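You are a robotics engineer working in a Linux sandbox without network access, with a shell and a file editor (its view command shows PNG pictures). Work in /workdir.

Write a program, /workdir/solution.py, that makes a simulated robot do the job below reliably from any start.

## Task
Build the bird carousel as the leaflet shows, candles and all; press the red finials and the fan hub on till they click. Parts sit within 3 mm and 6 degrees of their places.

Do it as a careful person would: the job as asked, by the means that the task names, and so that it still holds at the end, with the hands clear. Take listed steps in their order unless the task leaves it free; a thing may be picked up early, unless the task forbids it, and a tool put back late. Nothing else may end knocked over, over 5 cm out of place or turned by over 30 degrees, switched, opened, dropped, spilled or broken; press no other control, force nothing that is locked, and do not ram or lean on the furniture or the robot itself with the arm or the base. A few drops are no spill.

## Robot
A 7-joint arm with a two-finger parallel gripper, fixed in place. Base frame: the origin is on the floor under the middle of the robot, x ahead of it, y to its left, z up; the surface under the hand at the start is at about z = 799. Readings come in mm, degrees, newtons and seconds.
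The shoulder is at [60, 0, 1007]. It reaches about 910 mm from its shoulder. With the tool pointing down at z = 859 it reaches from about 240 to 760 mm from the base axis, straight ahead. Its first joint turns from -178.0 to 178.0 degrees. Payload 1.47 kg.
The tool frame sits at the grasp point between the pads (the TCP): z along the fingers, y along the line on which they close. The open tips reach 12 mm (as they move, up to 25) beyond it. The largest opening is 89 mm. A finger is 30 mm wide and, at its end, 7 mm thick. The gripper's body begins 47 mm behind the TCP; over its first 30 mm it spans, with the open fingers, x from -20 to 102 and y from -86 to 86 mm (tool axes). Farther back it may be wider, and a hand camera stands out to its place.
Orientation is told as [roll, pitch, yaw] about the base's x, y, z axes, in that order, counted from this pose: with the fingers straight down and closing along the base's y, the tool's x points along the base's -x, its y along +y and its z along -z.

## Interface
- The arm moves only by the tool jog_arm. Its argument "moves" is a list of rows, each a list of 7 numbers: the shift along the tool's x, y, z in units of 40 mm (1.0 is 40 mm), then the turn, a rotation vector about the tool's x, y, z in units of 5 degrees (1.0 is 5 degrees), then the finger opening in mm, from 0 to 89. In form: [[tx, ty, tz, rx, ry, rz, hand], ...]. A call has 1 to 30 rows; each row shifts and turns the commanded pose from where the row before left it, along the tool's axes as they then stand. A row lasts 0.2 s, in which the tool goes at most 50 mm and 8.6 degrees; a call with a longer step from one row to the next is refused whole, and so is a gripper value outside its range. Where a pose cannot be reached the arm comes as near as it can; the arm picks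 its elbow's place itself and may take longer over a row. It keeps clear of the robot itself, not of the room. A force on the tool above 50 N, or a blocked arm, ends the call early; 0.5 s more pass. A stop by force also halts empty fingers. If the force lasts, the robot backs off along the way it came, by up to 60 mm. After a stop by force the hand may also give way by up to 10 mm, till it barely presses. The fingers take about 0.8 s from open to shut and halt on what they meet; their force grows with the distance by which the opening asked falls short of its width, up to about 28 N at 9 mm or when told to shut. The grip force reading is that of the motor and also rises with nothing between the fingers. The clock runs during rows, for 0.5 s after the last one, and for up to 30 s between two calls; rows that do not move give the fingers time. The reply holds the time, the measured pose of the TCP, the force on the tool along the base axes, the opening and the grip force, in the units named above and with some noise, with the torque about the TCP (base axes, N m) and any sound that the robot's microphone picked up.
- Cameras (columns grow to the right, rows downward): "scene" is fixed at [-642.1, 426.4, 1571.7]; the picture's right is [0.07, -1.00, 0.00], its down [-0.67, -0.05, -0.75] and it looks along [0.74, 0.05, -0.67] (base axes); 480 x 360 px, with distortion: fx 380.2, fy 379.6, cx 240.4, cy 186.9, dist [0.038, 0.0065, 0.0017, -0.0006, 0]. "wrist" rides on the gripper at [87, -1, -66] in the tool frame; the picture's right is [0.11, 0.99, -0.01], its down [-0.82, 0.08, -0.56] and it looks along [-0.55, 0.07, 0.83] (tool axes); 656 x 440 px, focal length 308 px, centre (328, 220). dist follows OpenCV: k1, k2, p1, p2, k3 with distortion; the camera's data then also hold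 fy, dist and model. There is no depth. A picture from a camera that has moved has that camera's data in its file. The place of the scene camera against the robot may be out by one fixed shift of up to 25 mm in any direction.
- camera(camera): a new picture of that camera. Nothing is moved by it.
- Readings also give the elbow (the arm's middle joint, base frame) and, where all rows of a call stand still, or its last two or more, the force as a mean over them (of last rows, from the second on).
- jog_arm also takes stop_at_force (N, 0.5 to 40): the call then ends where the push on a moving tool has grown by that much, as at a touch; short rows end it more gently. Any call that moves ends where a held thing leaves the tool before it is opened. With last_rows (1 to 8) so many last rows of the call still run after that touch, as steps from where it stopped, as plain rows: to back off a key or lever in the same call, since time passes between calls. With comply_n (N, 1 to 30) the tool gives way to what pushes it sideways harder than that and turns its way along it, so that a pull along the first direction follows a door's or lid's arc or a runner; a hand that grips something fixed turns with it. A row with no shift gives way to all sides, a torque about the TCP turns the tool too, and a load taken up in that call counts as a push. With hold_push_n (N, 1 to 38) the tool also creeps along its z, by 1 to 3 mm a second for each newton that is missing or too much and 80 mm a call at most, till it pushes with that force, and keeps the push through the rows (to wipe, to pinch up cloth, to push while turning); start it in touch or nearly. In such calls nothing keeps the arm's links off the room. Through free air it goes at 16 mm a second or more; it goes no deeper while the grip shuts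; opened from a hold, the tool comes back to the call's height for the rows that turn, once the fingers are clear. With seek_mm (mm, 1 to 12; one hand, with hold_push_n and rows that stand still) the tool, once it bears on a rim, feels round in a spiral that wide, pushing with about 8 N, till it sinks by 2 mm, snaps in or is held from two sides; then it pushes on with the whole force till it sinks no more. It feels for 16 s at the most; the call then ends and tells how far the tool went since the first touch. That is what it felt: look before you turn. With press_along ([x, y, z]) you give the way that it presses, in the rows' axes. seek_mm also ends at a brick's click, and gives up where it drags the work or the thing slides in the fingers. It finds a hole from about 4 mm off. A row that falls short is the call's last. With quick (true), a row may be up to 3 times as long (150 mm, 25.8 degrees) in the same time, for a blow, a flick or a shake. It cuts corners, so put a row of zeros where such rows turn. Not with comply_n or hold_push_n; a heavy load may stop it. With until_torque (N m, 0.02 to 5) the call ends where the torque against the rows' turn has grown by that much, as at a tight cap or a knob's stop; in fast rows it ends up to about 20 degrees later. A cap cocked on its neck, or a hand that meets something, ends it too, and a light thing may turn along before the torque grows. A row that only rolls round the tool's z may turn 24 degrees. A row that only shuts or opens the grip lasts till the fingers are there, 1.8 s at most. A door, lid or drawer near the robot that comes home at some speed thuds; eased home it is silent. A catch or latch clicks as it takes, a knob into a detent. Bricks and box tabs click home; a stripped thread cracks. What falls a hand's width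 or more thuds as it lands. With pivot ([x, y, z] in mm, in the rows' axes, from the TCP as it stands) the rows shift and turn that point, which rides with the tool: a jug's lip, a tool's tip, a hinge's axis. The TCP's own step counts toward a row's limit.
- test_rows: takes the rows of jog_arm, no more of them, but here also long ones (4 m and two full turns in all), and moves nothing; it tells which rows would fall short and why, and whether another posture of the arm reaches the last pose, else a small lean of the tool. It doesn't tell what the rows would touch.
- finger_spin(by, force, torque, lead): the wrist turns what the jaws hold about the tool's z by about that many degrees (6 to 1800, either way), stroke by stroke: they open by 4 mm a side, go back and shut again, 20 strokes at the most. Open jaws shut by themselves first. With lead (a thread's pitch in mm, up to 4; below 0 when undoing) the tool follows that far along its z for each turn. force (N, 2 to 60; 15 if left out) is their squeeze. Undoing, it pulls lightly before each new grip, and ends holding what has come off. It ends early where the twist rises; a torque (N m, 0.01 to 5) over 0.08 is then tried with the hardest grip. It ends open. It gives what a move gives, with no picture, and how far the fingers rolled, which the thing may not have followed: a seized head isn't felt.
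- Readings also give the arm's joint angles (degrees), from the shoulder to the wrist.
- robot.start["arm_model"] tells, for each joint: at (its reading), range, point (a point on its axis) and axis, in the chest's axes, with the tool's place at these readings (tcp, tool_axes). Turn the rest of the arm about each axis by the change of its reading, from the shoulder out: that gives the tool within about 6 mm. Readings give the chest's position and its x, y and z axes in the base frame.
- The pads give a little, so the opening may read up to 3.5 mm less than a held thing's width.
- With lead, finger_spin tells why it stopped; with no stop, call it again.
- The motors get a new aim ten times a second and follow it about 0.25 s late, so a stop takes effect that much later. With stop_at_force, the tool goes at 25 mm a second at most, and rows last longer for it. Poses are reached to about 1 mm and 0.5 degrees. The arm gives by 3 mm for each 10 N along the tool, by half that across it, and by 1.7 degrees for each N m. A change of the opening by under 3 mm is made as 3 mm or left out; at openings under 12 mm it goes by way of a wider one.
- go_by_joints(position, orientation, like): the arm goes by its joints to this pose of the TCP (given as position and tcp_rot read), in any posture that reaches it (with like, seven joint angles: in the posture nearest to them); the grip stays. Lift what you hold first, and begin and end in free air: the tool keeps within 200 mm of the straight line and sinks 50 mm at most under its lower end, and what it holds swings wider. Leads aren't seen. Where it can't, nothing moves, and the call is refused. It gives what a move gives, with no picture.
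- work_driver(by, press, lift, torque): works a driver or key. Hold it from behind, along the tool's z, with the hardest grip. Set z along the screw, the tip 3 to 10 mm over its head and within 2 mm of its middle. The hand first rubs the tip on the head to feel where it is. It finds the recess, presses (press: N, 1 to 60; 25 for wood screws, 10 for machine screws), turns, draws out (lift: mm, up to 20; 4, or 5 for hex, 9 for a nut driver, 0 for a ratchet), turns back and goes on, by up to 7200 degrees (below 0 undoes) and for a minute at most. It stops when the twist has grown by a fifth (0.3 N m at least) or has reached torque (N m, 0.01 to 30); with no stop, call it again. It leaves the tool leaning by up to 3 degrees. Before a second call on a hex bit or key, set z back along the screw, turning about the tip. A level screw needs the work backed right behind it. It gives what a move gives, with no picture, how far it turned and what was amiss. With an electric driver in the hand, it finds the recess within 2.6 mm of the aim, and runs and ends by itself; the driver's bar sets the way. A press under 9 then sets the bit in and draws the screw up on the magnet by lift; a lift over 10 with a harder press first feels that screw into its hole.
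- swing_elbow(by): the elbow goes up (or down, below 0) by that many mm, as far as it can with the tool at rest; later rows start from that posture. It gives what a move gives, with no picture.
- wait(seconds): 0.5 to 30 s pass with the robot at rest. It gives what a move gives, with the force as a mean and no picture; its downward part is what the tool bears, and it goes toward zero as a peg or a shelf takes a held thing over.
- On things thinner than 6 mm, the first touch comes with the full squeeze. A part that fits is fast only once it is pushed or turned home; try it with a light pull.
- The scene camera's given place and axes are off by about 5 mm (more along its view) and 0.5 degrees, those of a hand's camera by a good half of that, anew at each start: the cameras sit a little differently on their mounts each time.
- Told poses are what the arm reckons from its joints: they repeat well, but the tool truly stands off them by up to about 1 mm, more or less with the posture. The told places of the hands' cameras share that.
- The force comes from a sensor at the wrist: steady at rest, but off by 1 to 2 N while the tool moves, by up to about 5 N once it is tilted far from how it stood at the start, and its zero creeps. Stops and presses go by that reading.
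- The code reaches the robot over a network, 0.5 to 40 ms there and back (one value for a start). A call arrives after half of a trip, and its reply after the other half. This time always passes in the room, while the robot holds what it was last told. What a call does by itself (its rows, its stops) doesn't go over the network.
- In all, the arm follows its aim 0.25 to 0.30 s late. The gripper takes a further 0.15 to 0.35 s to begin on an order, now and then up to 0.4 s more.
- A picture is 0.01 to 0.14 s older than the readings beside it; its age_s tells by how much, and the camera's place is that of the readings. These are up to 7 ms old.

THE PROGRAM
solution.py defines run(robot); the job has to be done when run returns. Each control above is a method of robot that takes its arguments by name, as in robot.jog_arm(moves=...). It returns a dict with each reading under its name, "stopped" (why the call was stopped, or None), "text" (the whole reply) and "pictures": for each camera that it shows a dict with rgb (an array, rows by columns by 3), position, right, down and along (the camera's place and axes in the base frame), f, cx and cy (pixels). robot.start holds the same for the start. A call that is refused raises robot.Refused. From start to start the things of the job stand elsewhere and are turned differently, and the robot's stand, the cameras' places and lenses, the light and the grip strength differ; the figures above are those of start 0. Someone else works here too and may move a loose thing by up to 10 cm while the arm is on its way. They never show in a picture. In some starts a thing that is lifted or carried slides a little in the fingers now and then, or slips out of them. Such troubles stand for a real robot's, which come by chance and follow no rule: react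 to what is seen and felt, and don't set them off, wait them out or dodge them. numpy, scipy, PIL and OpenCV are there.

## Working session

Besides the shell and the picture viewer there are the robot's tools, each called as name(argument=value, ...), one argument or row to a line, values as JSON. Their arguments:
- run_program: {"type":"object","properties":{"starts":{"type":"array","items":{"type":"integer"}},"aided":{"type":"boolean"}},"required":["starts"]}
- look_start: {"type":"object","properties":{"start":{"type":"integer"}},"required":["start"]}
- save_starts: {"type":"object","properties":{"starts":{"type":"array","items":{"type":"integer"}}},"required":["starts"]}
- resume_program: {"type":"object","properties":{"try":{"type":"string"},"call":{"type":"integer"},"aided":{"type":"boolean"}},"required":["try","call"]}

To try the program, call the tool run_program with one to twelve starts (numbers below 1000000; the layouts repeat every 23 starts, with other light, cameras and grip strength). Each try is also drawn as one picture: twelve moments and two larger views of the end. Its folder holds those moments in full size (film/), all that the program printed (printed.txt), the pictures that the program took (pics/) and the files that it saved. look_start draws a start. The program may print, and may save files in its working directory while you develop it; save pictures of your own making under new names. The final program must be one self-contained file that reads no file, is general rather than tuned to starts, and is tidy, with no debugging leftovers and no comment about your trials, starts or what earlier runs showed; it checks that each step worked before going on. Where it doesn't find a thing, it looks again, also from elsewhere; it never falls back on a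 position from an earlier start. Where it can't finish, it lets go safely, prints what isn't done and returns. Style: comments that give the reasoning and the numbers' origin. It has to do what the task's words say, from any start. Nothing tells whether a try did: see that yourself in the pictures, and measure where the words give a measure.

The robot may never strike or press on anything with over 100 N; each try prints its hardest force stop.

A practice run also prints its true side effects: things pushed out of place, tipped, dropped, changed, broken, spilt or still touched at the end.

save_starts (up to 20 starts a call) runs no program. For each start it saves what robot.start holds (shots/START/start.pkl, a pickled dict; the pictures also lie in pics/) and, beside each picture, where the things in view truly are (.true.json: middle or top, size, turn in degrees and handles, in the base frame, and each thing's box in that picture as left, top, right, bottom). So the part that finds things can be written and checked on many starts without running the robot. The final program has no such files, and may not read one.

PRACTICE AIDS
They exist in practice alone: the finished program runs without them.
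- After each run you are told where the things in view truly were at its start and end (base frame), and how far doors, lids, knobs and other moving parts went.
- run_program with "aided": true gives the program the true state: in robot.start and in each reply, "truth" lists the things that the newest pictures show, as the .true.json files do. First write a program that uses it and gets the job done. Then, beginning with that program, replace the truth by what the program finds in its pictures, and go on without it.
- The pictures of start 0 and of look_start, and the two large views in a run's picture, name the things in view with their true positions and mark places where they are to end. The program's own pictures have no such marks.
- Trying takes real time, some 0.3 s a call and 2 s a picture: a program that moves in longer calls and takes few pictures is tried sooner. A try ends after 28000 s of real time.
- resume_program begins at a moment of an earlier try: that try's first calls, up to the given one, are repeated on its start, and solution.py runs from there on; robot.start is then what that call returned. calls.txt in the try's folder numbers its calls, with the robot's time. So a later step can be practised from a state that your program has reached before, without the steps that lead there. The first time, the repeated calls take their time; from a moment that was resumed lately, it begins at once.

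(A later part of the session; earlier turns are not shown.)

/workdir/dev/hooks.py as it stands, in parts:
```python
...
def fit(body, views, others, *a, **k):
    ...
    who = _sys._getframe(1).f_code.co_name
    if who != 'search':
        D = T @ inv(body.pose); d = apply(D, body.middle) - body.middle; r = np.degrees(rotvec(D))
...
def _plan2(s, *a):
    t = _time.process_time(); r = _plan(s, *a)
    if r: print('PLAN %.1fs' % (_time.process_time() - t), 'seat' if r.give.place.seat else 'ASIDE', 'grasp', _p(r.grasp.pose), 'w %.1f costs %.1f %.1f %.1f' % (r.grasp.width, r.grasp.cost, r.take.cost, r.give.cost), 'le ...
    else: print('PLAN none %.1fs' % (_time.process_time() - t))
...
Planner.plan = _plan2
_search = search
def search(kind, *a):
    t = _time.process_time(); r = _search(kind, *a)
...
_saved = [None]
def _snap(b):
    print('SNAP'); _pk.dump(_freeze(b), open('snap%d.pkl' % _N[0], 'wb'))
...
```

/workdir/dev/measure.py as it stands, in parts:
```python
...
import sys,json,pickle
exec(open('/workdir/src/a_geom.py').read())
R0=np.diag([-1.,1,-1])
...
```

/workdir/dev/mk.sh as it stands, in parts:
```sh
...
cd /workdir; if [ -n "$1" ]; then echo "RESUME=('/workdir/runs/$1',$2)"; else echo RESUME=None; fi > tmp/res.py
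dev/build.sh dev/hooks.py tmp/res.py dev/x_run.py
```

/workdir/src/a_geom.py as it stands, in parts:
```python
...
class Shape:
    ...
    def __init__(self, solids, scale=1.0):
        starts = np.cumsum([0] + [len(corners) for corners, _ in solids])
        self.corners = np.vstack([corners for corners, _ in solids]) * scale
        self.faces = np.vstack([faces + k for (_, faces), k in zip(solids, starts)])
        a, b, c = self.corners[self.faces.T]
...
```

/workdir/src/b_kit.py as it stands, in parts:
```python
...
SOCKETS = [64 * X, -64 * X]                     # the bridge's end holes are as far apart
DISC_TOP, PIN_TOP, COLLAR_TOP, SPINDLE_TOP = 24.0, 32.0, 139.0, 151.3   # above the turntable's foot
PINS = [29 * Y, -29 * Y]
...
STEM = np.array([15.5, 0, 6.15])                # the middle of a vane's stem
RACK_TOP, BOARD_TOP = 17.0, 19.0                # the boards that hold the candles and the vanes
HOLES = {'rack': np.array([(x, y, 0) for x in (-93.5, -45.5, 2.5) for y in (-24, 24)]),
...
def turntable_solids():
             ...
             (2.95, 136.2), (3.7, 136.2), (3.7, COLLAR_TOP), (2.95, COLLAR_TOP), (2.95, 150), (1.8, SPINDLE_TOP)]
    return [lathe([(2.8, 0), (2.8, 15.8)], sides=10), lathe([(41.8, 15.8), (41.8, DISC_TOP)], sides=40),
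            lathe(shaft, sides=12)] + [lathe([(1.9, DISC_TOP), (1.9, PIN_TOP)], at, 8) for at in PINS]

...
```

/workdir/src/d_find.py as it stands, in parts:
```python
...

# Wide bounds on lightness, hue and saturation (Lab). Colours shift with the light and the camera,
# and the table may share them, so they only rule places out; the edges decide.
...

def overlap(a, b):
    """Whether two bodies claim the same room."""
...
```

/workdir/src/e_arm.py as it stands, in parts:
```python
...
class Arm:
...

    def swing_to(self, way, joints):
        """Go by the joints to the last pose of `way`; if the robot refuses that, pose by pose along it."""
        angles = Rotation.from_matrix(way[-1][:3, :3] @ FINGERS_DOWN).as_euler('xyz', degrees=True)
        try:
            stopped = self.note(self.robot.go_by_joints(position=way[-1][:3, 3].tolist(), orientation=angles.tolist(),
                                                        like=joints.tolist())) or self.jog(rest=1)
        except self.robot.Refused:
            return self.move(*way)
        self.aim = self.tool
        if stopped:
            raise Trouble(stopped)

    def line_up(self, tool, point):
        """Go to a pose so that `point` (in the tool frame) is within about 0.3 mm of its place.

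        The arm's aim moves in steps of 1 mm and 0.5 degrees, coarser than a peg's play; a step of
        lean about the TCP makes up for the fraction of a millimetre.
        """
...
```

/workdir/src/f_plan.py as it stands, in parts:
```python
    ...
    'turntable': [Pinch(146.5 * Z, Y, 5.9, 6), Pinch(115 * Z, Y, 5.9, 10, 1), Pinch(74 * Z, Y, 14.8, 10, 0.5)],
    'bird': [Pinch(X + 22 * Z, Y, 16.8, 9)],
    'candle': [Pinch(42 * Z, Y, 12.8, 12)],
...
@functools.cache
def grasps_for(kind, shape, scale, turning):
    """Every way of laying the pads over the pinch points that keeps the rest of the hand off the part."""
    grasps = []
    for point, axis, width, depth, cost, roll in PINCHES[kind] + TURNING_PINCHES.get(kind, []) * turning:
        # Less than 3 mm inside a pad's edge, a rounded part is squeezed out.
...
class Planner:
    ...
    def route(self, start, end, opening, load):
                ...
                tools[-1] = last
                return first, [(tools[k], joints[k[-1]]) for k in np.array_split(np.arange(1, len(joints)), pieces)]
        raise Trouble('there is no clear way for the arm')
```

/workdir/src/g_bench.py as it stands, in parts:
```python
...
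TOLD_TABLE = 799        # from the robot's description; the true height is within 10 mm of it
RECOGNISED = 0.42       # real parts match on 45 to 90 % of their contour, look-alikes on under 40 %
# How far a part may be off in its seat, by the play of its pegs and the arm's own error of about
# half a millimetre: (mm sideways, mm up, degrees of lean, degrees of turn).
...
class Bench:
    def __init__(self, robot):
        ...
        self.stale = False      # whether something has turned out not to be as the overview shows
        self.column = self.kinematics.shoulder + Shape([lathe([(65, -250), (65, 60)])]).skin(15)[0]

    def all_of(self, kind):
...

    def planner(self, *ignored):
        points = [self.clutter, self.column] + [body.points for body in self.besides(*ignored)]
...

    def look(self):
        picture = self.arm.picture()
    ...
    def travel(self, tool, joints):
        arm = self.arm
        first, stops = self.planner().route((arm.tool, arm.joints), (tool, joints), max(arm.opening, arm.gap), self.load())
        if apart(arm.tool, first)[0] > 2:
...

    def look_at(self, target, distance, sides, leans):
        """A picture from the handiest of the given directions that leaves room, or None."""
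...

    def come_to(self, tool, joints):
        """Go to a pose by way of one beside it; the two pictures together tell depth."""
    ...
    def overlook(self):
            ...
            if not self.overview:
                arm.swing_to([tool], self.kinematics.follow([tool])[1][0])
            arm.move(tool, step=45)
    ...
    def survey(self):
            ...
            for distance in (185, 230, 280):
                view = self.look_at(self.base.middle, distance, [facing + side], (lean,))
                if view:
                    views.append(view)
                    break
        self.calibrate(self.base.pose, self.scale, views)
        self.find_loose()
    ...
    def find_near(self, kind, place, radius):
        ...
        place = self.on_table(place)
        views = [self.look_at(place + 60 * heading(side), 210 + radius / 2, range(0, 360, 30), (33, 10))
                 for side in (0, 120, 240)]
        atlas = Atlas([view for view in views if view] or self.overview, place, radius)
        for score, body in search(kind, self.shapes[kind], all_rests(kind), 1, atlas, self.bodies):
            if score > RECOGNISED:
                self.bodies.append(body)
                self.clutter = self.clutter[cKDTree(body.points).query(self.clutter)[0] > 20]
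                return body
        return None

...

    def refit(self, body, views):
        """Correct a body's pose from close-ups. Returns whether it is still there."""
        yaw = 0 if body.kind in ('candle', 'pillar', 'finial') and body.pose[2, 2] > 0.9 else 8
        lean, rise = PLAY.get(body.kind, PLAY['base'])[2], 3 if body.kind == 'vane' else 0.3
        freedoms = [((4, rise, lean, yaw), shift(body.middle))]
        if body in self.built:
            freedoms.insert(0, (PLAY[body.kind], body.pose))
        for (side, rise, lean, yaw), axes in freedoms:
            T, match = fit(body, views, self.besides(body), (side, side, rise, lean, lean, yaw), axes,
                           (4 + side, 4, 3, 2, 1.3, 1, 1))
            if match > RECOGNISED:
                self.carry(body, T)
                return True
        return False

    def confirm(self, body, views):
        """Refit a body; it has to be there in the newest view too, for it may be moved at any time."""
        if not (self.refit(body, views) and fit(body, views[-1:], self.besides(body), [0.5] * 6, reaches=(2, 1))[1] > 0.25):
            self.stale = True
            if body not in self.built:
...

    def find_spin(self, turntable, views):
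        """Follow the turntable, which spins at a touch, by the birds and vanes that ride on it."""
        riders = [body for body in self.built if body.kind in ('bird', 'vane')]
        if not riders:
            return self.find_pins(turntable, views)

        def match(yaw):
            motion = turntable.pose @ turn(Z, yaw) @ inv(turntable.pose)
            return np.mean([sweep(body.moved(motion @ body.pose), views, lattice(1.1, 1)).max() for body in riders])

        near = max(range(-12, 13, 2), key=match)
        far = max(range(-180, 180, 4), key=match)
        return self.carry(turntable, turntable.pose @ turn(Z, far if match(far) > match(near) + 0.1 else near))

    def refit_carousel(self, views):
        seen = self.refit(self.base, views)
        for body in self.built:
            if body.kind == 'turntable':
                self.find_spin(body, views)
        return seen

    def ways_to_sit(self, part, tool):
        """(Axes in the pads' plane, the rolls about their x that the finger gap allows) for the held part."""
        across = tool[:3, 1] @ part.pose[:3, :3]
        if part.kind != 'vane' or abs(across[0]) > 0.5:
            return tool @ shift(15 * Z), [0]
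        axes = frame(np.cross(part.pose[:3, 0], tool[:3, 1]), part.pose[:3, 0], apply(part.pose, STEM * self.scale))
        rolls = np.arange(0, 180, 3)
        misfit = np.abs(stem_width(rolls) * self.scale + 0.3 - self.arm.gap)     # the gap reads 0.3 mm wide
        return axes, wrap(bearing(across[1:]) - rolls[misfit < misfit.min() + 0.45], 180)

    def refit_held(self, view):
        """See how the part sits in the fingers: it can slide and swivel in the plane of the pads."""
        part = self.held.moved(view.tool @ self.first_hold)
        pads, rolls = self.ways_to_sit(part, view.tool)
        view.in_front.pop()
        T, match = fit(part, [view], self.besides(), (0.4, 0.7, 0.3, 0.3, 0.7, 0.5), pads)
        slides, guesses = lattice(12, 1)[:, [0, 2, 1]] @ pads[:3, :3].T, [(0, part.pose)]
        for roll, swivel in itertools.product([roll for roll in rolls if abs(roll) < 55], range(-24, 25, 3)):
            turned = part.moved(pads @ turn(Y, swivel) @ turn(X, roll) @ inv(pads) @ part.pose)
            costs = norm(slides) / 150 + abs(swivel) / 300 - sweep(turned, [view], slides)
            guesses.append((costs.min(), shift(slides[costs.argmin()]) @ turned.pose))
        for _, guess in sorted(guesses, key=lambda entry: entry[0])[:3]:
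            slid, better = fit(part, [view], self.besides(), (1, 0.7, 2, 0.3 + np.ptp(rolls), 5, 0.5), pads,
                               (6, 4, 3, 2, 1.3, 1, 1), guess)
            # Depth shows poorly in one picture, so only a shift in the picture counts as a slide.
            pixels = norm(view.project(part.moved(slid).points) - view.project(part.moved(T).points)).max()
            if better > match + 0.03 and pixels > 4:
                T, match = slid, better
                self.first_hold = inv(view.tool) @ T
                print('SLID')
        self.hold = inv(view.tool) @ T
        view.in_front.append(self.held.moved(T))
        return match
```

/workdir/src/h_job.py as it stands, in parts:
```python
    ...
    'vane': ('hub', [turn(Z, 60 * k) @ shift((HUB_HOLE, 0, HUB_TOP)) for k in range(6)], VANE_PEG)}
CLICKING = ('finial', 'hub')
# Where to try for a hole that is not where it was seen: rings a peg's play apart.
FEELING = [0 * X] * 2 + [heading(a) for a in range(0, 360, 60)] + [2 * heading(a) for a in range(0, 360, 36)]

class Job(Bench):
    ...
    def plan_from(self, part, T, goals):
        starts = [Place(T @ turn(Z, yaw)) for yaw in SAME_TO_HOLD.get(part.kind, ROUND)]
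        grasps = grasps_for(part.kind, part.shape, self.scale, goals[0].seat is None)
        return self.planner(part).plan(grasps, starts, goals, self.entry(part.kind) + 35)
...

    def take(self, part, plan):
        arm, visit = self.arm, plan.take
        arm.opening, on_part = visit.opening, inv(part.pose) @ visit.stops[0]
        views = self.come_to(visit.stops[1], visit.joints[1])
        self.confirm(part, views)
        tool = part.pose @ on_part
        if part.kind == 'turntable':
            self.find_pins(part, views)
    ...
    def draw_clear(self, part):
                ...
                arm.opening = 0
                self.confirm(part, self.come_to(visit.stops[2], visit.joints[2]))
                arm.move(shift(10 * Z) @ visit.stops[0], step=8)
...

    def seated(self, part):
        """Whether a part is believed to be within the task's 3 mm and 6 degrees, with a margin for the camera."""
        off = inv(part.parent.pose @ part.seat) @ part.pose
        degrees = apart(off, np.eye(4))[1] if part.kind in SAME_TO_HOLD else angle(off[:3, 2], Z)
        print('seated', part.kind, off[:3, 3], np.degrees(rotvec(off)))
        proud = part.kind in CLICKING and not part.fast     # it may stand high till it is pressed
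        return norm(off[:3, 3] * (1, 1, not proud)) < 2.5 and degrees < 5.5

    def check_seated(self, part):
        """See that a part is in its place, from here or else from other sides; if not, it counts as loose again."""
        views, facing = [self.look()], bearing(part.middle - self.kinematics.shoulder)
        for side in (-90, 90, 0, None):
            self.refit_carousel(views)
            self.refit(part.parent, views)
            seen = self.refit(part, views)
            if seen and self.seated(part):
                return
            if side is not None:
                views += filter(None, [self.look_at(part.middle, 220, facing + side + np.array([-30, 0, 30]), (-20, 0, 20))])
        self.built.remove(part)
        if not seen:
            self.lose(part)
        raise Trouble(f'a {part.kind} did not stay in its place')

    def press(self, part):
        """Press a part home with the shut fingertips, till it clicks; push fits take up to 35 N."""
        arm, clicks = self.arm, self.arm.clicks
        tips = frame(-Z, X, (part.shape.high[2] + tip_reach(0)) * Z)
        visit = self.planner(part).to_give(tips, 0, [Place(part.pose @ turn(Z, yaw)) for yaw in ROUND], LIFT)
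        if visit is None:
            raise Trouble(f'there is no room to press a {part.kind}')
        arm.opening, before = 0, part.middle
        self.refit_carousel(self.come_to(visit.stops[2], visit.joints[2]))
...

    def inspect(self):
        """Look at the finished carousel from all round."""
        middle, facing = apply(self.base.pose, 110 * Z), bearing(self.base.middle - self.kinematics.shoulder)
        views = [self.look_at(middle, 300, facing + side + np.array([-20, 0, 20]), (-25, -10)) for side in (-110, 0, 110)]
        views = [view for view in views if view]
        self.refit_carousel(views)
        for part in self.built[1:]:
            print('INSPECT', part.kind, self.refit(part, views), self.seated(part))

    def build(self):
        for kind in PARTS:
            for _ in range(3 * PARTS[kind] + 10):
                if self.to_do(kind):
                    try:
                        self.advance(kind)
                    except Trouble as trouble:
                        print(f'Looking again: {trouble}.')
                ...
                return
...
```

View /workdir/tmp/m.png

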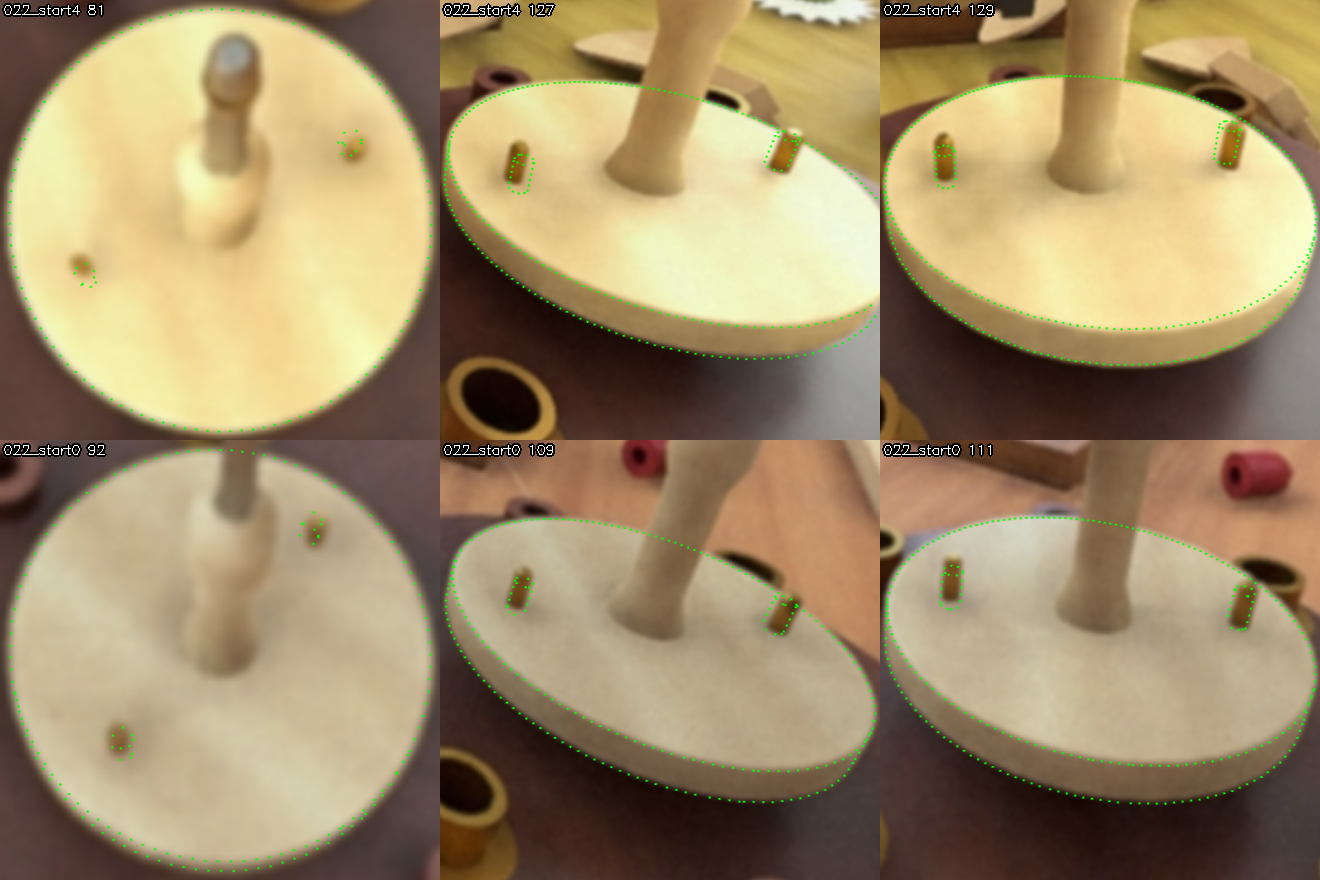

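```bash
cd /workdir && cat > tmp/e.py <<'EOF'
exec(open('/workdir/dev/ed.py').read())
sub('src/b_kit.py','= 24.0, 32.0, 139.0','= 24.0, 33.3, 139.0')
sub('src/b_kit.py','''    return [lathe([(2.8, 0), (2.8, 15.8)], sides=10), lathe([(41.8, 15.8), (41.8, DISC_TOP)], sides=40),
            lathe(shaft, sides=12)] + [lathe([(1.9, DISC_TOP), (1.9, PIN_TOP)], at, 8) for at in PINS]''',
'''    pins = [lathe([(1.75, DISC_TOP), (1.75, 32.3), (0.9, PIN_TOP)], at, 8) for at in PINS]
    return [lathe([(2.8, 0), (2.8, 15.8)], sides=10), lathe([(41.8, 15.8), (41.8, DISC_TOP)], sides=40),
            lathe(shaft, sides=12)] + pins''')
sub('src/a_geom.py','''        self.corners = np.vstack([corners for corners, _ in solids]) * scale
''','''        self.scale, self.corners = scale, np.vstack([corners for corners, _ in solids]) * scale
''')
# ---- arm
cut('src/e_arm.py','    def swing_to(','    def line_up(','''    def swing_to(self, way, joints):
        """Go by the joints to the last pose of `way`; a way that the robot refuses is gone in halves."""
        angles = Rotation.from_matrix(way[-1][:3, :3] @ FINGERS_DOWN).as_euler('xyz', degrees=True)
        try:
            stopped = self.note(self.robot.go_by_joints(position=way[-1][:3, 3].tolist(), orientation=angles.tolist(),
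                                                        like=joints[-1].tolist())) or self.jog(rest=1)
        except self.robot.Refused:
            if len(way) < 6:
                return self.move(*way)
            half = len(way) // 2
            self.swing_to(way[:half], joints[:half])
            return self.swing_to(way[half:], joints[half:])
        self.aim = self.tool
        if stopped:
            raise Trouble(stopped)

''')
sub('src/f_plan.py','[(tools[k], joints[k[-1]]) for k','[(tools[k], joints[k]) for k')
sub('src/g_bench.py','self.kinematics.follow([tool])[1][0])','self.kinematics.follow([tool])[1])')
# ---- mast
sub('src/g_bench.py','''        self.column = self.kinematics.shoulder + Shape([lathe([(65, -250), (65, 60)])]).skin(15)[0]
''','''        # The arm's own foot, and the mast beside it on the robot's stand (placed from the scene camera's view).
        stand = Shape([lathe([(65, -250), (65, 60)]), lathe([(42, -250), (42, 550)], (-200, 180, 0))])
        self.stand = self.kinematics.shoulder + stand.skin(15)[0]
''')
cut('src/g_bench.py','    def planner(self','    def look(self','''    def room(self, *ignored):
        return Room(np.vstack([self.clutter] + [body.points for body in self.besides(*ignored)]), self.table)

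    def planner(self, *ignored):
        return Planner(self.kinematics, Room(np.vstack([self.room(*ignored).points, self.stand]), self.table), self.shunned)

''')
sub('src/g_bench.py','''        arm = self.arm
        first, stops = self.planner().route(''','''        arm, planner = self.arm, Planner(self.kinematics, self.room(), [])
        first, stops = planner.route(''')
# ---- peg side
sub('src/d_find.py','''def overlap(a, b):''','''def peg_matches(vane, views, others):
    """But for its peg a vane looks the same turned over: (how well a peg shows, pose) for both ways up."""
    stem, peg, blade = SOLIDS['vane']
    scale = vane.shape.scale
    others, peg = others + [Body('vane', Shape([stem, blade], scale), vane.pose)], Shape([peg], scale)
    return [(fit(Body('vane', peg, T), views, others, (0.7, 0.7, 0.7, 2, 2, 2), reaches=(3, 2, 1))[1], T)
            for T in (vane.pose, vane.pose @ about(STEM * scale, turn(X, 180)))]


def overlap(a, b):''')
EOF
python3 tmp/e.py; cat > tmp/t.py <<'EOF'
exec(open('/workdir/dev/thaw.py').read())
import re
I=[]
for s in map(int,sys.argv[1:]):
    run=f'022_start{s}'; ns=sorted(int(g.split('snap')[-1][:-4]) for g in glob.glob(f'runs/{run}/snap*.pkl')); k=0
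    for l in open(f'runs/{run}/log.txt'):
        m=re.match(r"\[(\d+) .*search vane r(\d+) .*\['(\S+) \[(.*)\] t(\d+)",l)
        if m and int(m[2])<200:
            k+=1
            if s==7 and k>3: break
            n=int(m[1]); b=thaw(run,max(x for x in ns if x<n)); cams,get=run_views(run,b); V=[get(c) for c in cams if c<=n][-3:] if 0 else [get(c) for c in [c for c in cams if c<=n][-3:]]
            p=np.array(m[4].split(),float); others=[x for x in b.besides() if not(x.kind=='vane' and norm(x.middle-p)<25)]
            sc,v=search('vane',b.shapes['vane'],all_rests('vane'),1,Atlas(V,b.on_table(p),30),others)[0]
            r=peg_matches(v,V,others)
            print(s,n,'%.2f'%sc,' | '.join('t%.0f m%.2f low %.1f'%(angle(T[:3,2],Z),m,v.moved(T).points[:,2].min()-b.table) for m,T in r),[round(angle(x.eye-p,Z)) for x in V],flush=True)
EOF
(python3 tmp/t.py 2 0 1 7 > tmp/a.txt &  python3 tmp/t.py 4 10 > tmp/b.txt; wait); cat tmp/a.txt tmp/b.txt
```

```text
2 687 0.74 t130 m0.74 low 0.2 | t50 m0.01 low -6.1 [55, 12, 17]
2 704 0.75 t130 m0.74 low 0.4 | t50 m0.02 low -5.8 [50, 12, 17]
2 738 0.81 t129 m0.65 low -0.2 | t51 m0.07 low -6.8 [31, 33, 9]
2 750 0.81 t130 m0.72 low -0.5 | t50 m0.07 low -7.3 [31, 34, 8]
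2 781 0.70 t169 m0.54 low -0.4 | t11 m0.19 low -12.7 [32, 16, 38]
2 793 0.78 t11 m0.11 low -12.2 | t169 m0.61 low -0.0 [33, 8, 31]
2 842 0.83 t165 m0.60 low 0.6 | t15 m0.00 low 0.7 [41, 48, 16]
2 856 0.79 t16 m0.00 low 0.1 | t164 m0.74 low -0.0 [12, 18, 19]
0 559 0.80 t35 m0.35 low -1.2 | t145 m0.17 low 0.5 [28, 38, 17]
0 595 0.76 t26 m0.41 low -0.2 | t154 m0.30 low 10.0 [14, 34, 36]
1 456 0.79 t79 m0.71 low -0.6 | t101 m0.08 low -0.6 [18, 15, 13]
1 496 0.77 t37 m0.66 low -0.8 | t143 m0.11 low -0.1 [16, 13, 17]
7 498 0.82 t36 m0.49 low -0.4 | t144 m0.24 low 0.1 [22, 36, 21]
7 511 0.83 t36 m0.47 low -0.6 | t144 m0.20 low -0.0 [14, 33, 32]
7 536 0.82 t38 m0.68 low -0.6 | t142 m0.14 low -0.3 [32, 14, 28]
4 506 0.77 t170 m0.58 low -0.3 | t10 m0.03 low -13.8 [25, 36, 16]
4 541 0.73 t79 m0.64 low -0.6 | t101 m0.02 low -0.2 [13, 19, 13]
4 553 0.74 t79 m0.74 low -0.3 | t101 m0.01 low 0.2 [12, 20, 16]
4 594 0.68 t37 m0.47 low -1.7 | t143 m0.07 low 0.1 [18, 24, 11]
4 633 0.70 t35 m0.49 low -0.1 | t145 m0.05 low 0.7 [13, 12, 20]
4 659 0.74 t78 m0.70 low -0.3 | t102 m0.01 low 0.2 [19, 7, 18]
4 671 0.73 t78 m0.73 low 0.2 | t102 m0.01 low 0.8 [18, 12, 20]
4 762 0.75 t27 m0.46 low -0.5 | t153 m0.16 low 11.2 [25, 35, 30]
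10 524 0.67 t80 m0.60 low -0.2 | t100 m0.02 low 0.0 [23, 12, 15]
10 568 0.73 t64 m0.62 low -0.8 | t116 m0.13 low -0.3 [26, 2, 18]
10 633 0.75 t37 m0.63 low 0.5 | t143 m0.17 low 0.4 [21, 10, 15]
10 660 0.81 t79 m0.60 low -0.7 | t101 m0.02 low -0.7 [9, 22, 13]
10 675 0.72 t80 m0.62 low 0.2 | t100 m0.04 low 0.4 [26, 1, 14]
10 730 0.82 t36 m0.49 low -0.6 | t144 m0.12 low -0.3 [8, 16, 22]
```

```bash
cd /workdir && W=200 dev/lg.sh 022_start2 485 545 | grep -E "took|TROUBLE|search|TEXT|lower" ; python3 dev/calls.py 022_start2 490 493 | cut -c1-150; W=200 dev/lg.sh 022_start10 290 385 | grep -E "took|TROUBLE|search|TEXT|lower"; python3 dev/calls.py 022_start10 295 297 | cut -c1-150;  python3 dev/calls.py 022_start10 333 335 | cut -c1-150
```

```text
[492 767s] took bridge gap 21.3 width 21.3 off [0.33 0.3 0.02]
[493 769s] TEXT jog_arm stopped in row 6: the held thing left the tool; the commanded pose is now the measured one
[493 769s] TROUBLE stopped in row 6: the held thing left the tool; the commanded pose is now the measured one
[521 798s] search bridge r600 1.4s ['0.79 [367. 196. 805.] t0', '0.37 [-43. 689. 804.] t0']
[529 814s] took bridge gap 21.3 width 21.3 off [0.37 -0.27 -0.23]
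[541 831s] lower bridge 0 [0. 0.] before [0.02 -0.08 22.54] after [-0.48 0.32 -0.16] entry 18.7 False
[545 838s] lower bridge 0 [0. 0.] before [0.79 -0.46 22.7 ] after [-0.71 0.09 1.12] entry 19.4 False
491 jog r14 [-0.1 -0. 65.4 -0.1 -0. 0. ] pos[368.5, 175.5, 828.1] rot[-0.9, -0.1, -75.8] J[ 28. -7. 2. 150. 1. 38. -75.] F[0.5, -0.3, 0.2] g39.3
492 jog r3 [ 0. -0. -0. -0. -0. 0.] pos[368.4, 175.6, 827.9] rot[-0.9, -0.1, -75.8] J[ 28. -7. 2. 150. 1. 38. -75.] F[0.5, -0.2, 0.2] g21.3
493 jog r7 [ -0. -0.7 -45. -0. -0. 0. ] pos[369.1, 175.6, 872.2] rot[-0.8, -0.1, -75.8] J[ 28. -13. 2. 148. 1. 46. -75.] F[0.6, -0.2, -0.1] g4.5 stopp
[296 426s] took bridge gap 21.1 width 21.1 off [-0.44 0.15 0.18]
[297 428s] TEXT jog_arm stopped in row 7: the held thing left the tool; the commanded pose is now the measured one
[297 428s] TROUBLE stopped in row 7: the held thing left the tool; the commanded pose is now the measured one
[326 458s] search bridge r600 1.5s ['0.82 [453. 150. 810.] t0', '0.18 [-195. 368. 810.] t0']
[334 473s] took bridge gap 21.1 width 21.1 off [0.15 -0.42 0.65]
[335 475s] TEXT jog_arm stopped in row 5: the held thing left the tool; the commanded pose is now the measured one
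[335 475s] TROUBLE stopped in row 5: the held thing left the tool; the commanded pose is now the measured one
[362 503s] search bridge r600 1.6s ['0.83 [451. 147. 810.] t1', '0.21 [15. 679. 811.] t1', '0.15 [-194. 463. 810.] t1']
[370 518s] took bridge gap 21.1 width 21.1 off [0.09 0.25 0.34]
[383 536s] lower bridge 0 [0. 0.] before [-0.15 -0.48 21.5 ] after [0.25 -0.78 0.6 ] entry 18.5 False
295 jog r13 [ 0. 0. 64.6 0.1 0.1 -0.1] pos[466.5, 132.5, 833.0] rot[0.3, -0.2, -53.8] J[ 23. 4. -5. 137. 0. 39. -108.] F[-0.8, 0.4, 0.2] g38.9
296 jog r3 [-0. 0. 0. -0. 0. -0.] pos[466.6, 132.5, 833.0] rot[0.3, -0.2, -53.8] J[ 23. 4. -5. 137. 0. 39. -108.] F[-0.7, 0.3, 0.2] g21.1
297 jog r7 [ -0. 0.2 -45. -0. 0. -0. ] pos[466.2, 132.2, 878.5] rot[0.4, -0.2, -53.8] J[ 23. -1. -5. 134. -0. 47. -108.] F[-0.7, 0.0, 0.4] g5.5 stoppe
333 jog r13 [-0. -0. 64.5 0.1 0.2 -0.1] pos[466.0, 131.7, 832.7] rot[0.3, -0.2, -54.2] J[ 18. 4. 0. 137. -0. 39. -108.] F[-0.8, 0.1, 0.6] g38.9
334 jog r3 [-0. 0. -0. -0. -0. 0.] pos[465.7, 131.6, 832.5] rot[0.3, -0.2, -54.2] J[ 18. 4. 0. 137. -0. 39. -108.] F[-0.8, 0.4, 0.3] g21.1
335 jog r7 [ -0. 0.2 -45. -0. -0. 0. ] pos[465.6, 131.2, 869.3] rot[0.3, -0.2, -54.2] J[ 17. -0. 0. 135. -0. 45. -108.] F[-0.8, -0.1, -0.3] g5.5 stopp
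```

```bash
cd /workdir && cat > tmp/e.py <<'EOF'
exec(open('/workdir/dev/ed.py').read())
cut('src/d_find.py','def peg_matches(','def overlap(','''def peg_side(vane, views, others):
    """But for its peg a vane looks the same turned over. Returns its pose with the peg where one shows."""
    stem, peg, blade = SOLIDS['vane']
    scale = vane.shape.scale
    others, peg = others + [Body('vane', Shape([stem, blade], scale), vane.pose)], Shape([peg], scale)
    over = vane.pose @ about(STEM * scale, turn(X, 180))
    here, there = (fit(Body('vane', peg, T), views, others, (0.7, 0.7, 0.7, 2, 2, 2), reaches=(3, 2, 1))[1]
                   for T in (vane.pose, over))
    return over if there > max(here, RECOGNISED) else vane.pose


''')
sub('src/g_bench.py','''RECOGNISED = 0.42       # real parts match on 45 to 90 % of their contour, look-alikes on under 40 %
''','')
sub('src/d_find.py','''# Wide bounds on lightness''','''RECOGNISED = 0.42       # real parts match on 45 to 90 % of their contour, look-alikes on under 40 %
# Wide bounds on lightness''')
sub('src/g_bench.py','''            if score > RECOGNISED:
                self.bodies.append(body)
''','''            if score > RECOGNISED:
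                if kind == 'vane':
                    body.pose = peg_side(body, atlas.views, self.bodies)
                self.bodies.append(body)
''')
cut('src/g_bench.py','    def look_at(','    def come_to(','''    def look_at(self, target, distance, sides=range(0, 360, 30), leans=(33, 10)):
        """A list of one picture, from the handiest of the given directions; empty if none leaves room."""
        arm, planner, options = self.arm, self.planner(), []
        opening = arm.opening if self.held else WIDE_OPEN       # open fingers hide the least
        for side, lean in itertools.product(sides, leans):
            tool = self.aiming(target, distance, side, lean)
            if planner.room.spare(tool, opening, self.load()) > 1.5:
                strain, joints = self.kinematics.follow([tool])
                if strain < 1.5 and planner.room.clears_arm(self.kinematics.forward(joints)[1]):
                    options.append((strain + np.abs(joints[0] - arm.joints).max() / 100, (tool, joints[0])))
        if not options:
            return []
        self.travel(*cheapest(options))
        if arm.opening != opening:
            arm.grip(opening)
        return [self.look()]

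    def look_round_carousel(self):
        middle, facing = apply(self.base.pose, 110 * Z), bearing(self.base.middle - self.kinematics.shoulder)
        views = self.look_at(middle, 290, leans=(25,))
        for side in (-110, 0, 110):
            views += self.look_at(middle, 290, facing + side + np.array([-20, 0, 20]), (-25, -10))
        return views

''')
sub('src/g_bench.py','''                view = self.look_at(self.base.middle, distance, [facing + side], (lean,))
                if view:
                    views.append(view)
                    break
''','''                more = self.look_at(self.base.middle, distance, [facing + side], (lean,))
                views += more
                if more:
                    break
''')
sub('src/g_bench.py','''        views = [self.look_at(place + 60 * heading(side), 210 + radius / 2, range(0, 360, 30), (33, 10))
                 for side in (0, 120, 240)]
        atlas = Atlas([view for view in views if view] or self.overview, place, radius)
''','''        views = [view for side in (0, 120, 240) for view in self.look_at(place + 60 * heading(side), 210 + radius / 2)]
        atlas = Atlas(views or self.overview, place, radius)
''')
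cut('src/g_bench.py','    def refit(self','    def confirm(','''    def refit(self, body, views):
        """Correct a body's pose from close-ups. Returns whether it is still there."""
        lean, rise = PLAY[body.kind][2], 3 if body.kind == 'vane' else 0.3
        freedoms = [(PLAY[body.kind], body.pose)] * (body in self.built) + [((4, rise, lean, 8), shift(body.middle))]
        # Upright turned parts look the same from every side; so does the turntable with both its pins covered.
        plain = (body.kind in ('candle', 'pillar', 'finial') and body.pose[2, 2] > 0.9
                 or sum(bird.parent is body for bird in self.all_of('bird')) == 2)
        # A bird's round breast and foot match in any turn, which would hold the fit back from beak and tail.
        turns = (0, -10, 10, -20, 20) if body.kind == 'bird' else (0,)
        for (side, rise, lean, yaw), axes in freedoms:
            T, match = max((fit(body.moved(body.pose @ turn(Z, a)), views, self.besides(body),
                                (side, side, rise, lean, lean, 0 if plain else yaw), axes, (4 + side, 4, 3, 2, 1.3, 1, 1))
                            for a in turns), key=lambda result: result[1])
            if match > RECOGNISED:
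                self.carry(body, T)
                return True
        return False

''')
cut('src/g_bench.py','    def find_spin(','    def refit_carousel(','''    def find_spin(self, turntable, views):
        """Follow the turntable, which spins at a touch, by the birds and vanes that ride on it."""
        riders = [body for body in self.built if body.kind in ('bird', 'vane')]
        if not riders:
            return self.find_pins(turntable, views)

        def match(yaw):
            motion = turntable.pose @ turn(Z, yaw) @ inv(turntable.pose)
            return np.mean([sweep(body.moved(motion @ body.pose), views, lattice(1.1, 1)).max() for body in riders])

        def refined(yaw):
            axes = turntable.pose @ turn(Z, yaw)
            moved = [body.moved(axes @ inv(turntable.pose) @ body.pose) for body in riders]
            poses, matches = zip(*(fit(body, views, self.besides(*riders) + [other for other in moved if other is not body],
                                       (0.3, 0.3, 0.3, 0.3, 0.3, 4), axes, (3, 2, 1)) for body in moved))
            yaws = [np.degrees(rotvec(T @ inv(body.pose))[2]) for T, body in zip(poses, moved)]
            weights = np.array(matches) ** 4
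            return -sum(matches), axes @ turn(Z, yaws @ weights / (weights.sum() + 0.01))

        (cost, T), found = refined(0), refined(max(range(-180, 180, 3), key=lambda yaw: match(yaw) - abs(yaw) / 2000))
        return self.carry(turntable, cheapest([(cost - 0.1, T), found]))

''')
cut('src/g_bench.py','    def ways_to_sit(',None,'''    def ways_to_sit(self, part, tool):
        """Axes in the pads' plane, and the turns out of that plane that the held part may have taken."""
        across = tool[:3, 1] @ part.pose[:3, :3]
        if part.kind not in ('bird', 'vane') or abs(across[0]) > 0.5:
            return tool @ shift(15 * Z), [np.eye(4)]
        middle = apply(part.pose, (STEM if part.kind == 'vane' else BREAST) * self.scale)
        axes = frame(np.cross(part.pose[:3, 0], tool[:3, 1]), part.pose[:3, 0], middle)
        if part.kind == 'bird':     # its round body rolls on the pads till its foot or its tail meets one
            return axes, [turn(Z, yaw) @ turn(X, roll) for yaw in range(-16, 17, 8) for roll in (-6, 0, 6)]
        # A vane's stem can only be rolled as the finger gap allows, which reads 0.3 mm wide.
        rolls = np.arange(0, 180, 3)
        misfit = np.abs(stem_width(rolls) * self.scale + 0.3 - self.arm.gap)
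        rolls = wrap(bearing(across[1:]) - rolls[misfit < misfit.min() + 0.45], 180)
        return axes, [turn(X, roll) for roll in rolls if abs(roll) < 55]

    def refit_held(self, view):
        """See how the part sits in the fingers: it can slide and swivel in the plane of the pads."""
        part = self.held.moved(view.tool @ self.first_hold)
        pads, turns = self.ways_to_sit(part, view.tool)
        roll, yaw = {'bird': (2, 3), 'vane': (2, 0.5)}.get(part.kind, (0.3, 0.5))
        view.in_front.pop()
        T, match = fit(part, [view], self.besides(), (0.4, 0.7, 0.3, roll, 0.7, yaw), pads)
        slides, guesses = lattice(12, 1)[:, [0, 2, 1]] @ pads[:3, :3].T, []
        for out_of_plane, swivel in itertools.product(turns, range(-24, 25, 3)):
            rolled = part.moved(pads @ out_of_plane @ inv(pads) @ part.pose)
            turned = part.moved(pads @ turn(Y, swivel) @ inv(pads) @ rolled.pose)
            costs = norm(slides) / 150 + abs(swivel) / 300 - sweep(turned, [view], slides)
            guesses.append((costs.min(), rolled, shift(slides[costs.argmin()]) @ turned.pose))
        for _, rolled, guess in sorted(guesses, key=lambda entry: entry[0])[:5]:
            slid, better = fit(rolled, [view], self.besides(), (1, 0.7, 2, roll, 5, yaw), pads, (4, 3, 2, 1.3, 1, 1), guess)
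            # Depth shows poorly in one picture, so only a shift in the picture counts as a slide.
            pixels = norm(view.project(part.moved(slid).points) - view.project(part.moved(T).points)).max()
            if better > match + 0.03 and pixels > 4:
                T, match = slid, better
                self.first_hold = inv(view.tool) @ T
        self.hold = inv(view.tool) @ T
        view.in_front.append(self.held.moved(T))
        return match
''')
sub('src/b_kit.py','''RACK_TOP, BOARD_TOP =''','''BREAST = np.array([1.0, 0, 22])                 # where a bird is widest
RACK_TOP, BOARD_TOP =''')
sub('src/f_plan.py','Pinch(X + 22 * Z, Y','Pinch(BREAST, Y')
sub('src/f_plan.py','def grasps_for(kind, shape, scale, turning):','def grasps_for(kind, shape, turning):')
sub('src/f_plan.py','''    grasps = []
    for point, axis''','''    grasps, scale = [], shape.scale
    for point, axis''')
sub('src/h_job.py','part.shape, self.scale, goals','part.shape, goals')
# ---- job
sub('src/h_job.py','''        views = self.come_to(visit.stops[1], visit.joints[1])
        self.confirm(part, views)
        tool = part.pose @ on_part
''','''        views = self.come_near(visit, 1)
        self.confirm(part, views)
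        tool = part.pose @ on_part
''')
sub('src/h_job.py','self.come_to(visit.stops[2], visit.joints[2])','self.come_near(visit, 2)')
sub('src/h_job.py','''    def take(self, part, plan):''','''    def come_near(self, visit, stop):
        """Go to one of a visit's stops, looking on the way. If that fails, the visit stays shunned."""
        self.shunned.append(visit.stops[0])
        views = self.come_to(visit.stops[stop], visit.joints[stop])
        self.shunned.pop()
        return views

    def take(self, part, plan):''')
cut('src/h_job.py','    def seated(','    def press(','''    def seated(self, part):
        """Whether a part is believed to be within the task's 3 mm and 6 degrees, with a margin for the camera.

        A peg that is home holds its part within 3.5 degrees, which is closer than a lean can be seen;
        only a bird can turn farther, on its round pin.
        """
        off = inv(part.parent.pose @ part.seat) @ part.pose
        proud = part.kind in CLICKING and not part.fast     # it may stand high till it is pressed
        print('seated', part.kind, off[:3, 3], np.degrees(rotvec(off)))
        return (norm(off[:3, 3] * (1, 1, not proud)) < 2.5 and angle(off[:3, 2], Z) < 8
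                and (part.kind != 'bird' or abs(bearing(off[:3, 0])) < 4.5))

    def check_seated(self, part):
        """See that a part is in its place, from here or else from other sides; if not, it counts as loose again."""
        views, facing = [self.look()], bearing(part.middle - self.kinematics.shoulder)
        if part.kind in ('bird', 'vane'):       # these show little from behind the hand, and best from above
            views += self.look_at(part.middle, 220, leans=(20,))
        for side in (-90, 90, 0, None):
            self.refit_carousel(views)
            self.refit(part.parent, views)
            seen = self.refit(part, views)
            if seen and self.seated(part):
                return
            if side is not None:
                views += self.look_at(part.middle, 240, facing + side + np.array([-30, 0, 30]), (-20, 0))
        self.built.remove(part)
        part.parent, part.fast = None, False
        if not seen:
            self.lose(part)
        raise Trouble(f'a {part.kind} did not stay in its place')

''')
cut('src/h_job.py','    def inspect(',None,'''    def inspect(self):
        """Look at the finished carousel from all round. Parts that are merely stood in may have been jogged."""
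        views = self.look_round_carousel()
        self.refit_carousel(views)
        doubted = [part for part in self.built[1:] if not (self.refit(part, views) and self.seated(part))]
        print('INSPECT', [part.kind for part in doubted])
        for part in doubted:
            if part.kind in ('bird', 'candle', 'vane'):
                self.check_seated(part)
            else:
                print(f'A {part.kind} was put in its place, but can no longer be seen to be there.')

    def build(self):
        """Work through the leaflet's steps in their order, for as long as that makes headway."""
        least, idle = np.inf, 0
        while idle < PATIENCE:
            left = [kind for kind in PARTS for _ in range(self.to_do(kind))]
            least, idle = min(least, len(left)), 0 if len(left) < least else idle + 1
            try:
                if not left:
                    return self.inspect()
                self.advance(left[0])
            except Trouble as trouble:
                print(f'Looking again: {trouble}.')
''')
sub('src/h_job.py','''CLICKING = ('finial', 'hub')
''','''CLICKING = ('finial', 'hub')
PATIENCE = 24           # steps without a part more in place; finding a dropped part and turning it over takes about 8
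''')
# ---- hooks
sub('dev/hooks.py',"    if who != 'search':","    if who in ('refit', 'confirm') or who == '<genexpr>' and _sys._getframe(2).f_code.co_name == 'refit' and (body.kind != 'bird' or m > 0.5):\n        who = who.replace('<genexpr>', 'refit')")
sub('dev/hooks.py',"    if r: print('PLAN","    if _sys._getframe(2).f_code.co_name == 'onward': pass\n    elif r: print('PLAN")
sub('dev/hooks.py',"_search = search\n","""_rh = Bench.refit_held; _HELD = []
def _rh2(b, v):
    h0, f0 = b.hold, b.first_hold; m = _rh(b, v); _HELD.append((_N[0], b.held.kind, f0, b.hold, b.arm.gap, m))
    D = b.hold @ inv(h0); c = apply(h0, b.held.shape.low[2] * Z)
    print('held', b.held.kind, 'm %.2f' % m, 'gap', b.arm.gap, 'foot', apply(D, c) - c, 'r', np.degrees(rotvec(D)), 'SLID' if f0 is not b.first_hold else '')
    _IMS.append((_N[0], 'held', cv2.imencode('.jpg', _overlay(View(*v._args, b.mount_error), v.in_front[-1], [], '%d held %.2f' % (_N[0], m)))[1])); return m
Bench.refit_held = _rh2
_search = search
""")
sub('dev/x_run.py',"_snap(b)","_pk.dump(_HELD,open('held.pkl','wb')); _snap(b)")
EOF
python3 tmp/e.py; cat > tmp/t.py <<'EOF'
exec(open('/workdir/dev/thaw.py').read())
import re
I=[]
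for s,n in ((0,111),(0,102),(0,140),(2,162),(2,155),(4,129),(7,521),(7,572),(4,779),(10,545),(10,586),(10,644)):
    run=f'022_start{s}'; ns=sorted(int(g.split('snap')[-1][:-4]) for g in glob.glob(f'runs/{run}/snap*.pkl'))
    l=[l for l in open(f'runs/{run}/log.txt') if l.startswith('[%d '%n) and 'refit_held' in l][0]
    m=re.search(r'held (\w+) .*-> \[(.*)\] z\[(.*)\] yaw (.*)',l); z=np.array(m[3].split(),float); x=heading(float(m[4])); x[2]=-x@z/z[2]
    b=thaw(run,max(x for x in ns if x<n)); cams,get=run_views(run,b); v=get(n); T=frame(z,x,np.array(m[2].split(),float))
    b.held=min(b.loose(m[1]),key=lambda p:norm(p.middle-T[:3,3])); b.hold=b.first_hold=h=inv(v.tool)@T; v.in_front.append(None)
    b.arm.gap=[c[3]['finger_gap'] for c in pickle.load(open(f'runs/{run}/calls.pkl','rb')) if c[0]<n and 'finger_gap' in c[3]][-1]
    t=time.time(); mt=b.refit_held(v); D=b.hold@inv(h); c=apply(h,b.held.shape.low[2]*Z)
    print(s,n,m[1],'%.2f'%mt,apply(D,c)-c,np.degrees(rotvec(inv(h)@b.hold)),b.first_hold is not h,'%.1fs'%(time.time()-t))
    p=v.in_front.pop(); I.append(overlay(v,[p],[],330,'%d %d'%(s,n)))
grid(I,4,'tmp/m.png')
EOF
python3 tmp/t.py
```

```text
0 111 bird 0.69 [ 0.49 -0.22 -0.6 ] [  0.77  -0.12 -13.6 ] True 0.5s
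0 102 bird 0.61 [ 0.06  0.08 -0.05] [-0.21 -0.15  0.69] False 0.4s
0 140 bird 0.63 [ 0.03 -0.03  0.01] [ 0.5  -0.03  0.91] False 0.5s
2 162 bird 0.71 [ 0.09 -2.72 -0.51] [6.06 0.56 2.19] True 0.4s
2 155 bird 0.77 [-0.01 -0.25 -0.02] [0.48 0.06 0.72] False 0.4s
4 129 bird 0.63 [-0.2  -0.33  0.07] [ 0.55  0.18 -0.5 ] False 0.5s
7 521 vane 0.68 [-2.5  10.8  -0.78] [35.89 -3.72 -1.3 ] True 0.1s
7 572 vane 0.69 [-1.6  10.84  1.13] [36.43 -3.25 -1.14] True 0.1s
4 779 vane 0.47 [ 1.55 -0.17 -1.34] [-0.76  2.59 -0.  ] True 0.2s
10 545 vane 0.79 [-0.41 -0.02  0.37] [-0.79 -0.17  3.43] True 0.2s
10 586 vane 0.60 [-0.06 -2.07 -2.12] [-16.43  -1.2   -5.25] True 0.3s
10 644 vane 0.63 [-5.2   9.32  6.53] [32.31 -4.08 -1.36] True 0.2s
```

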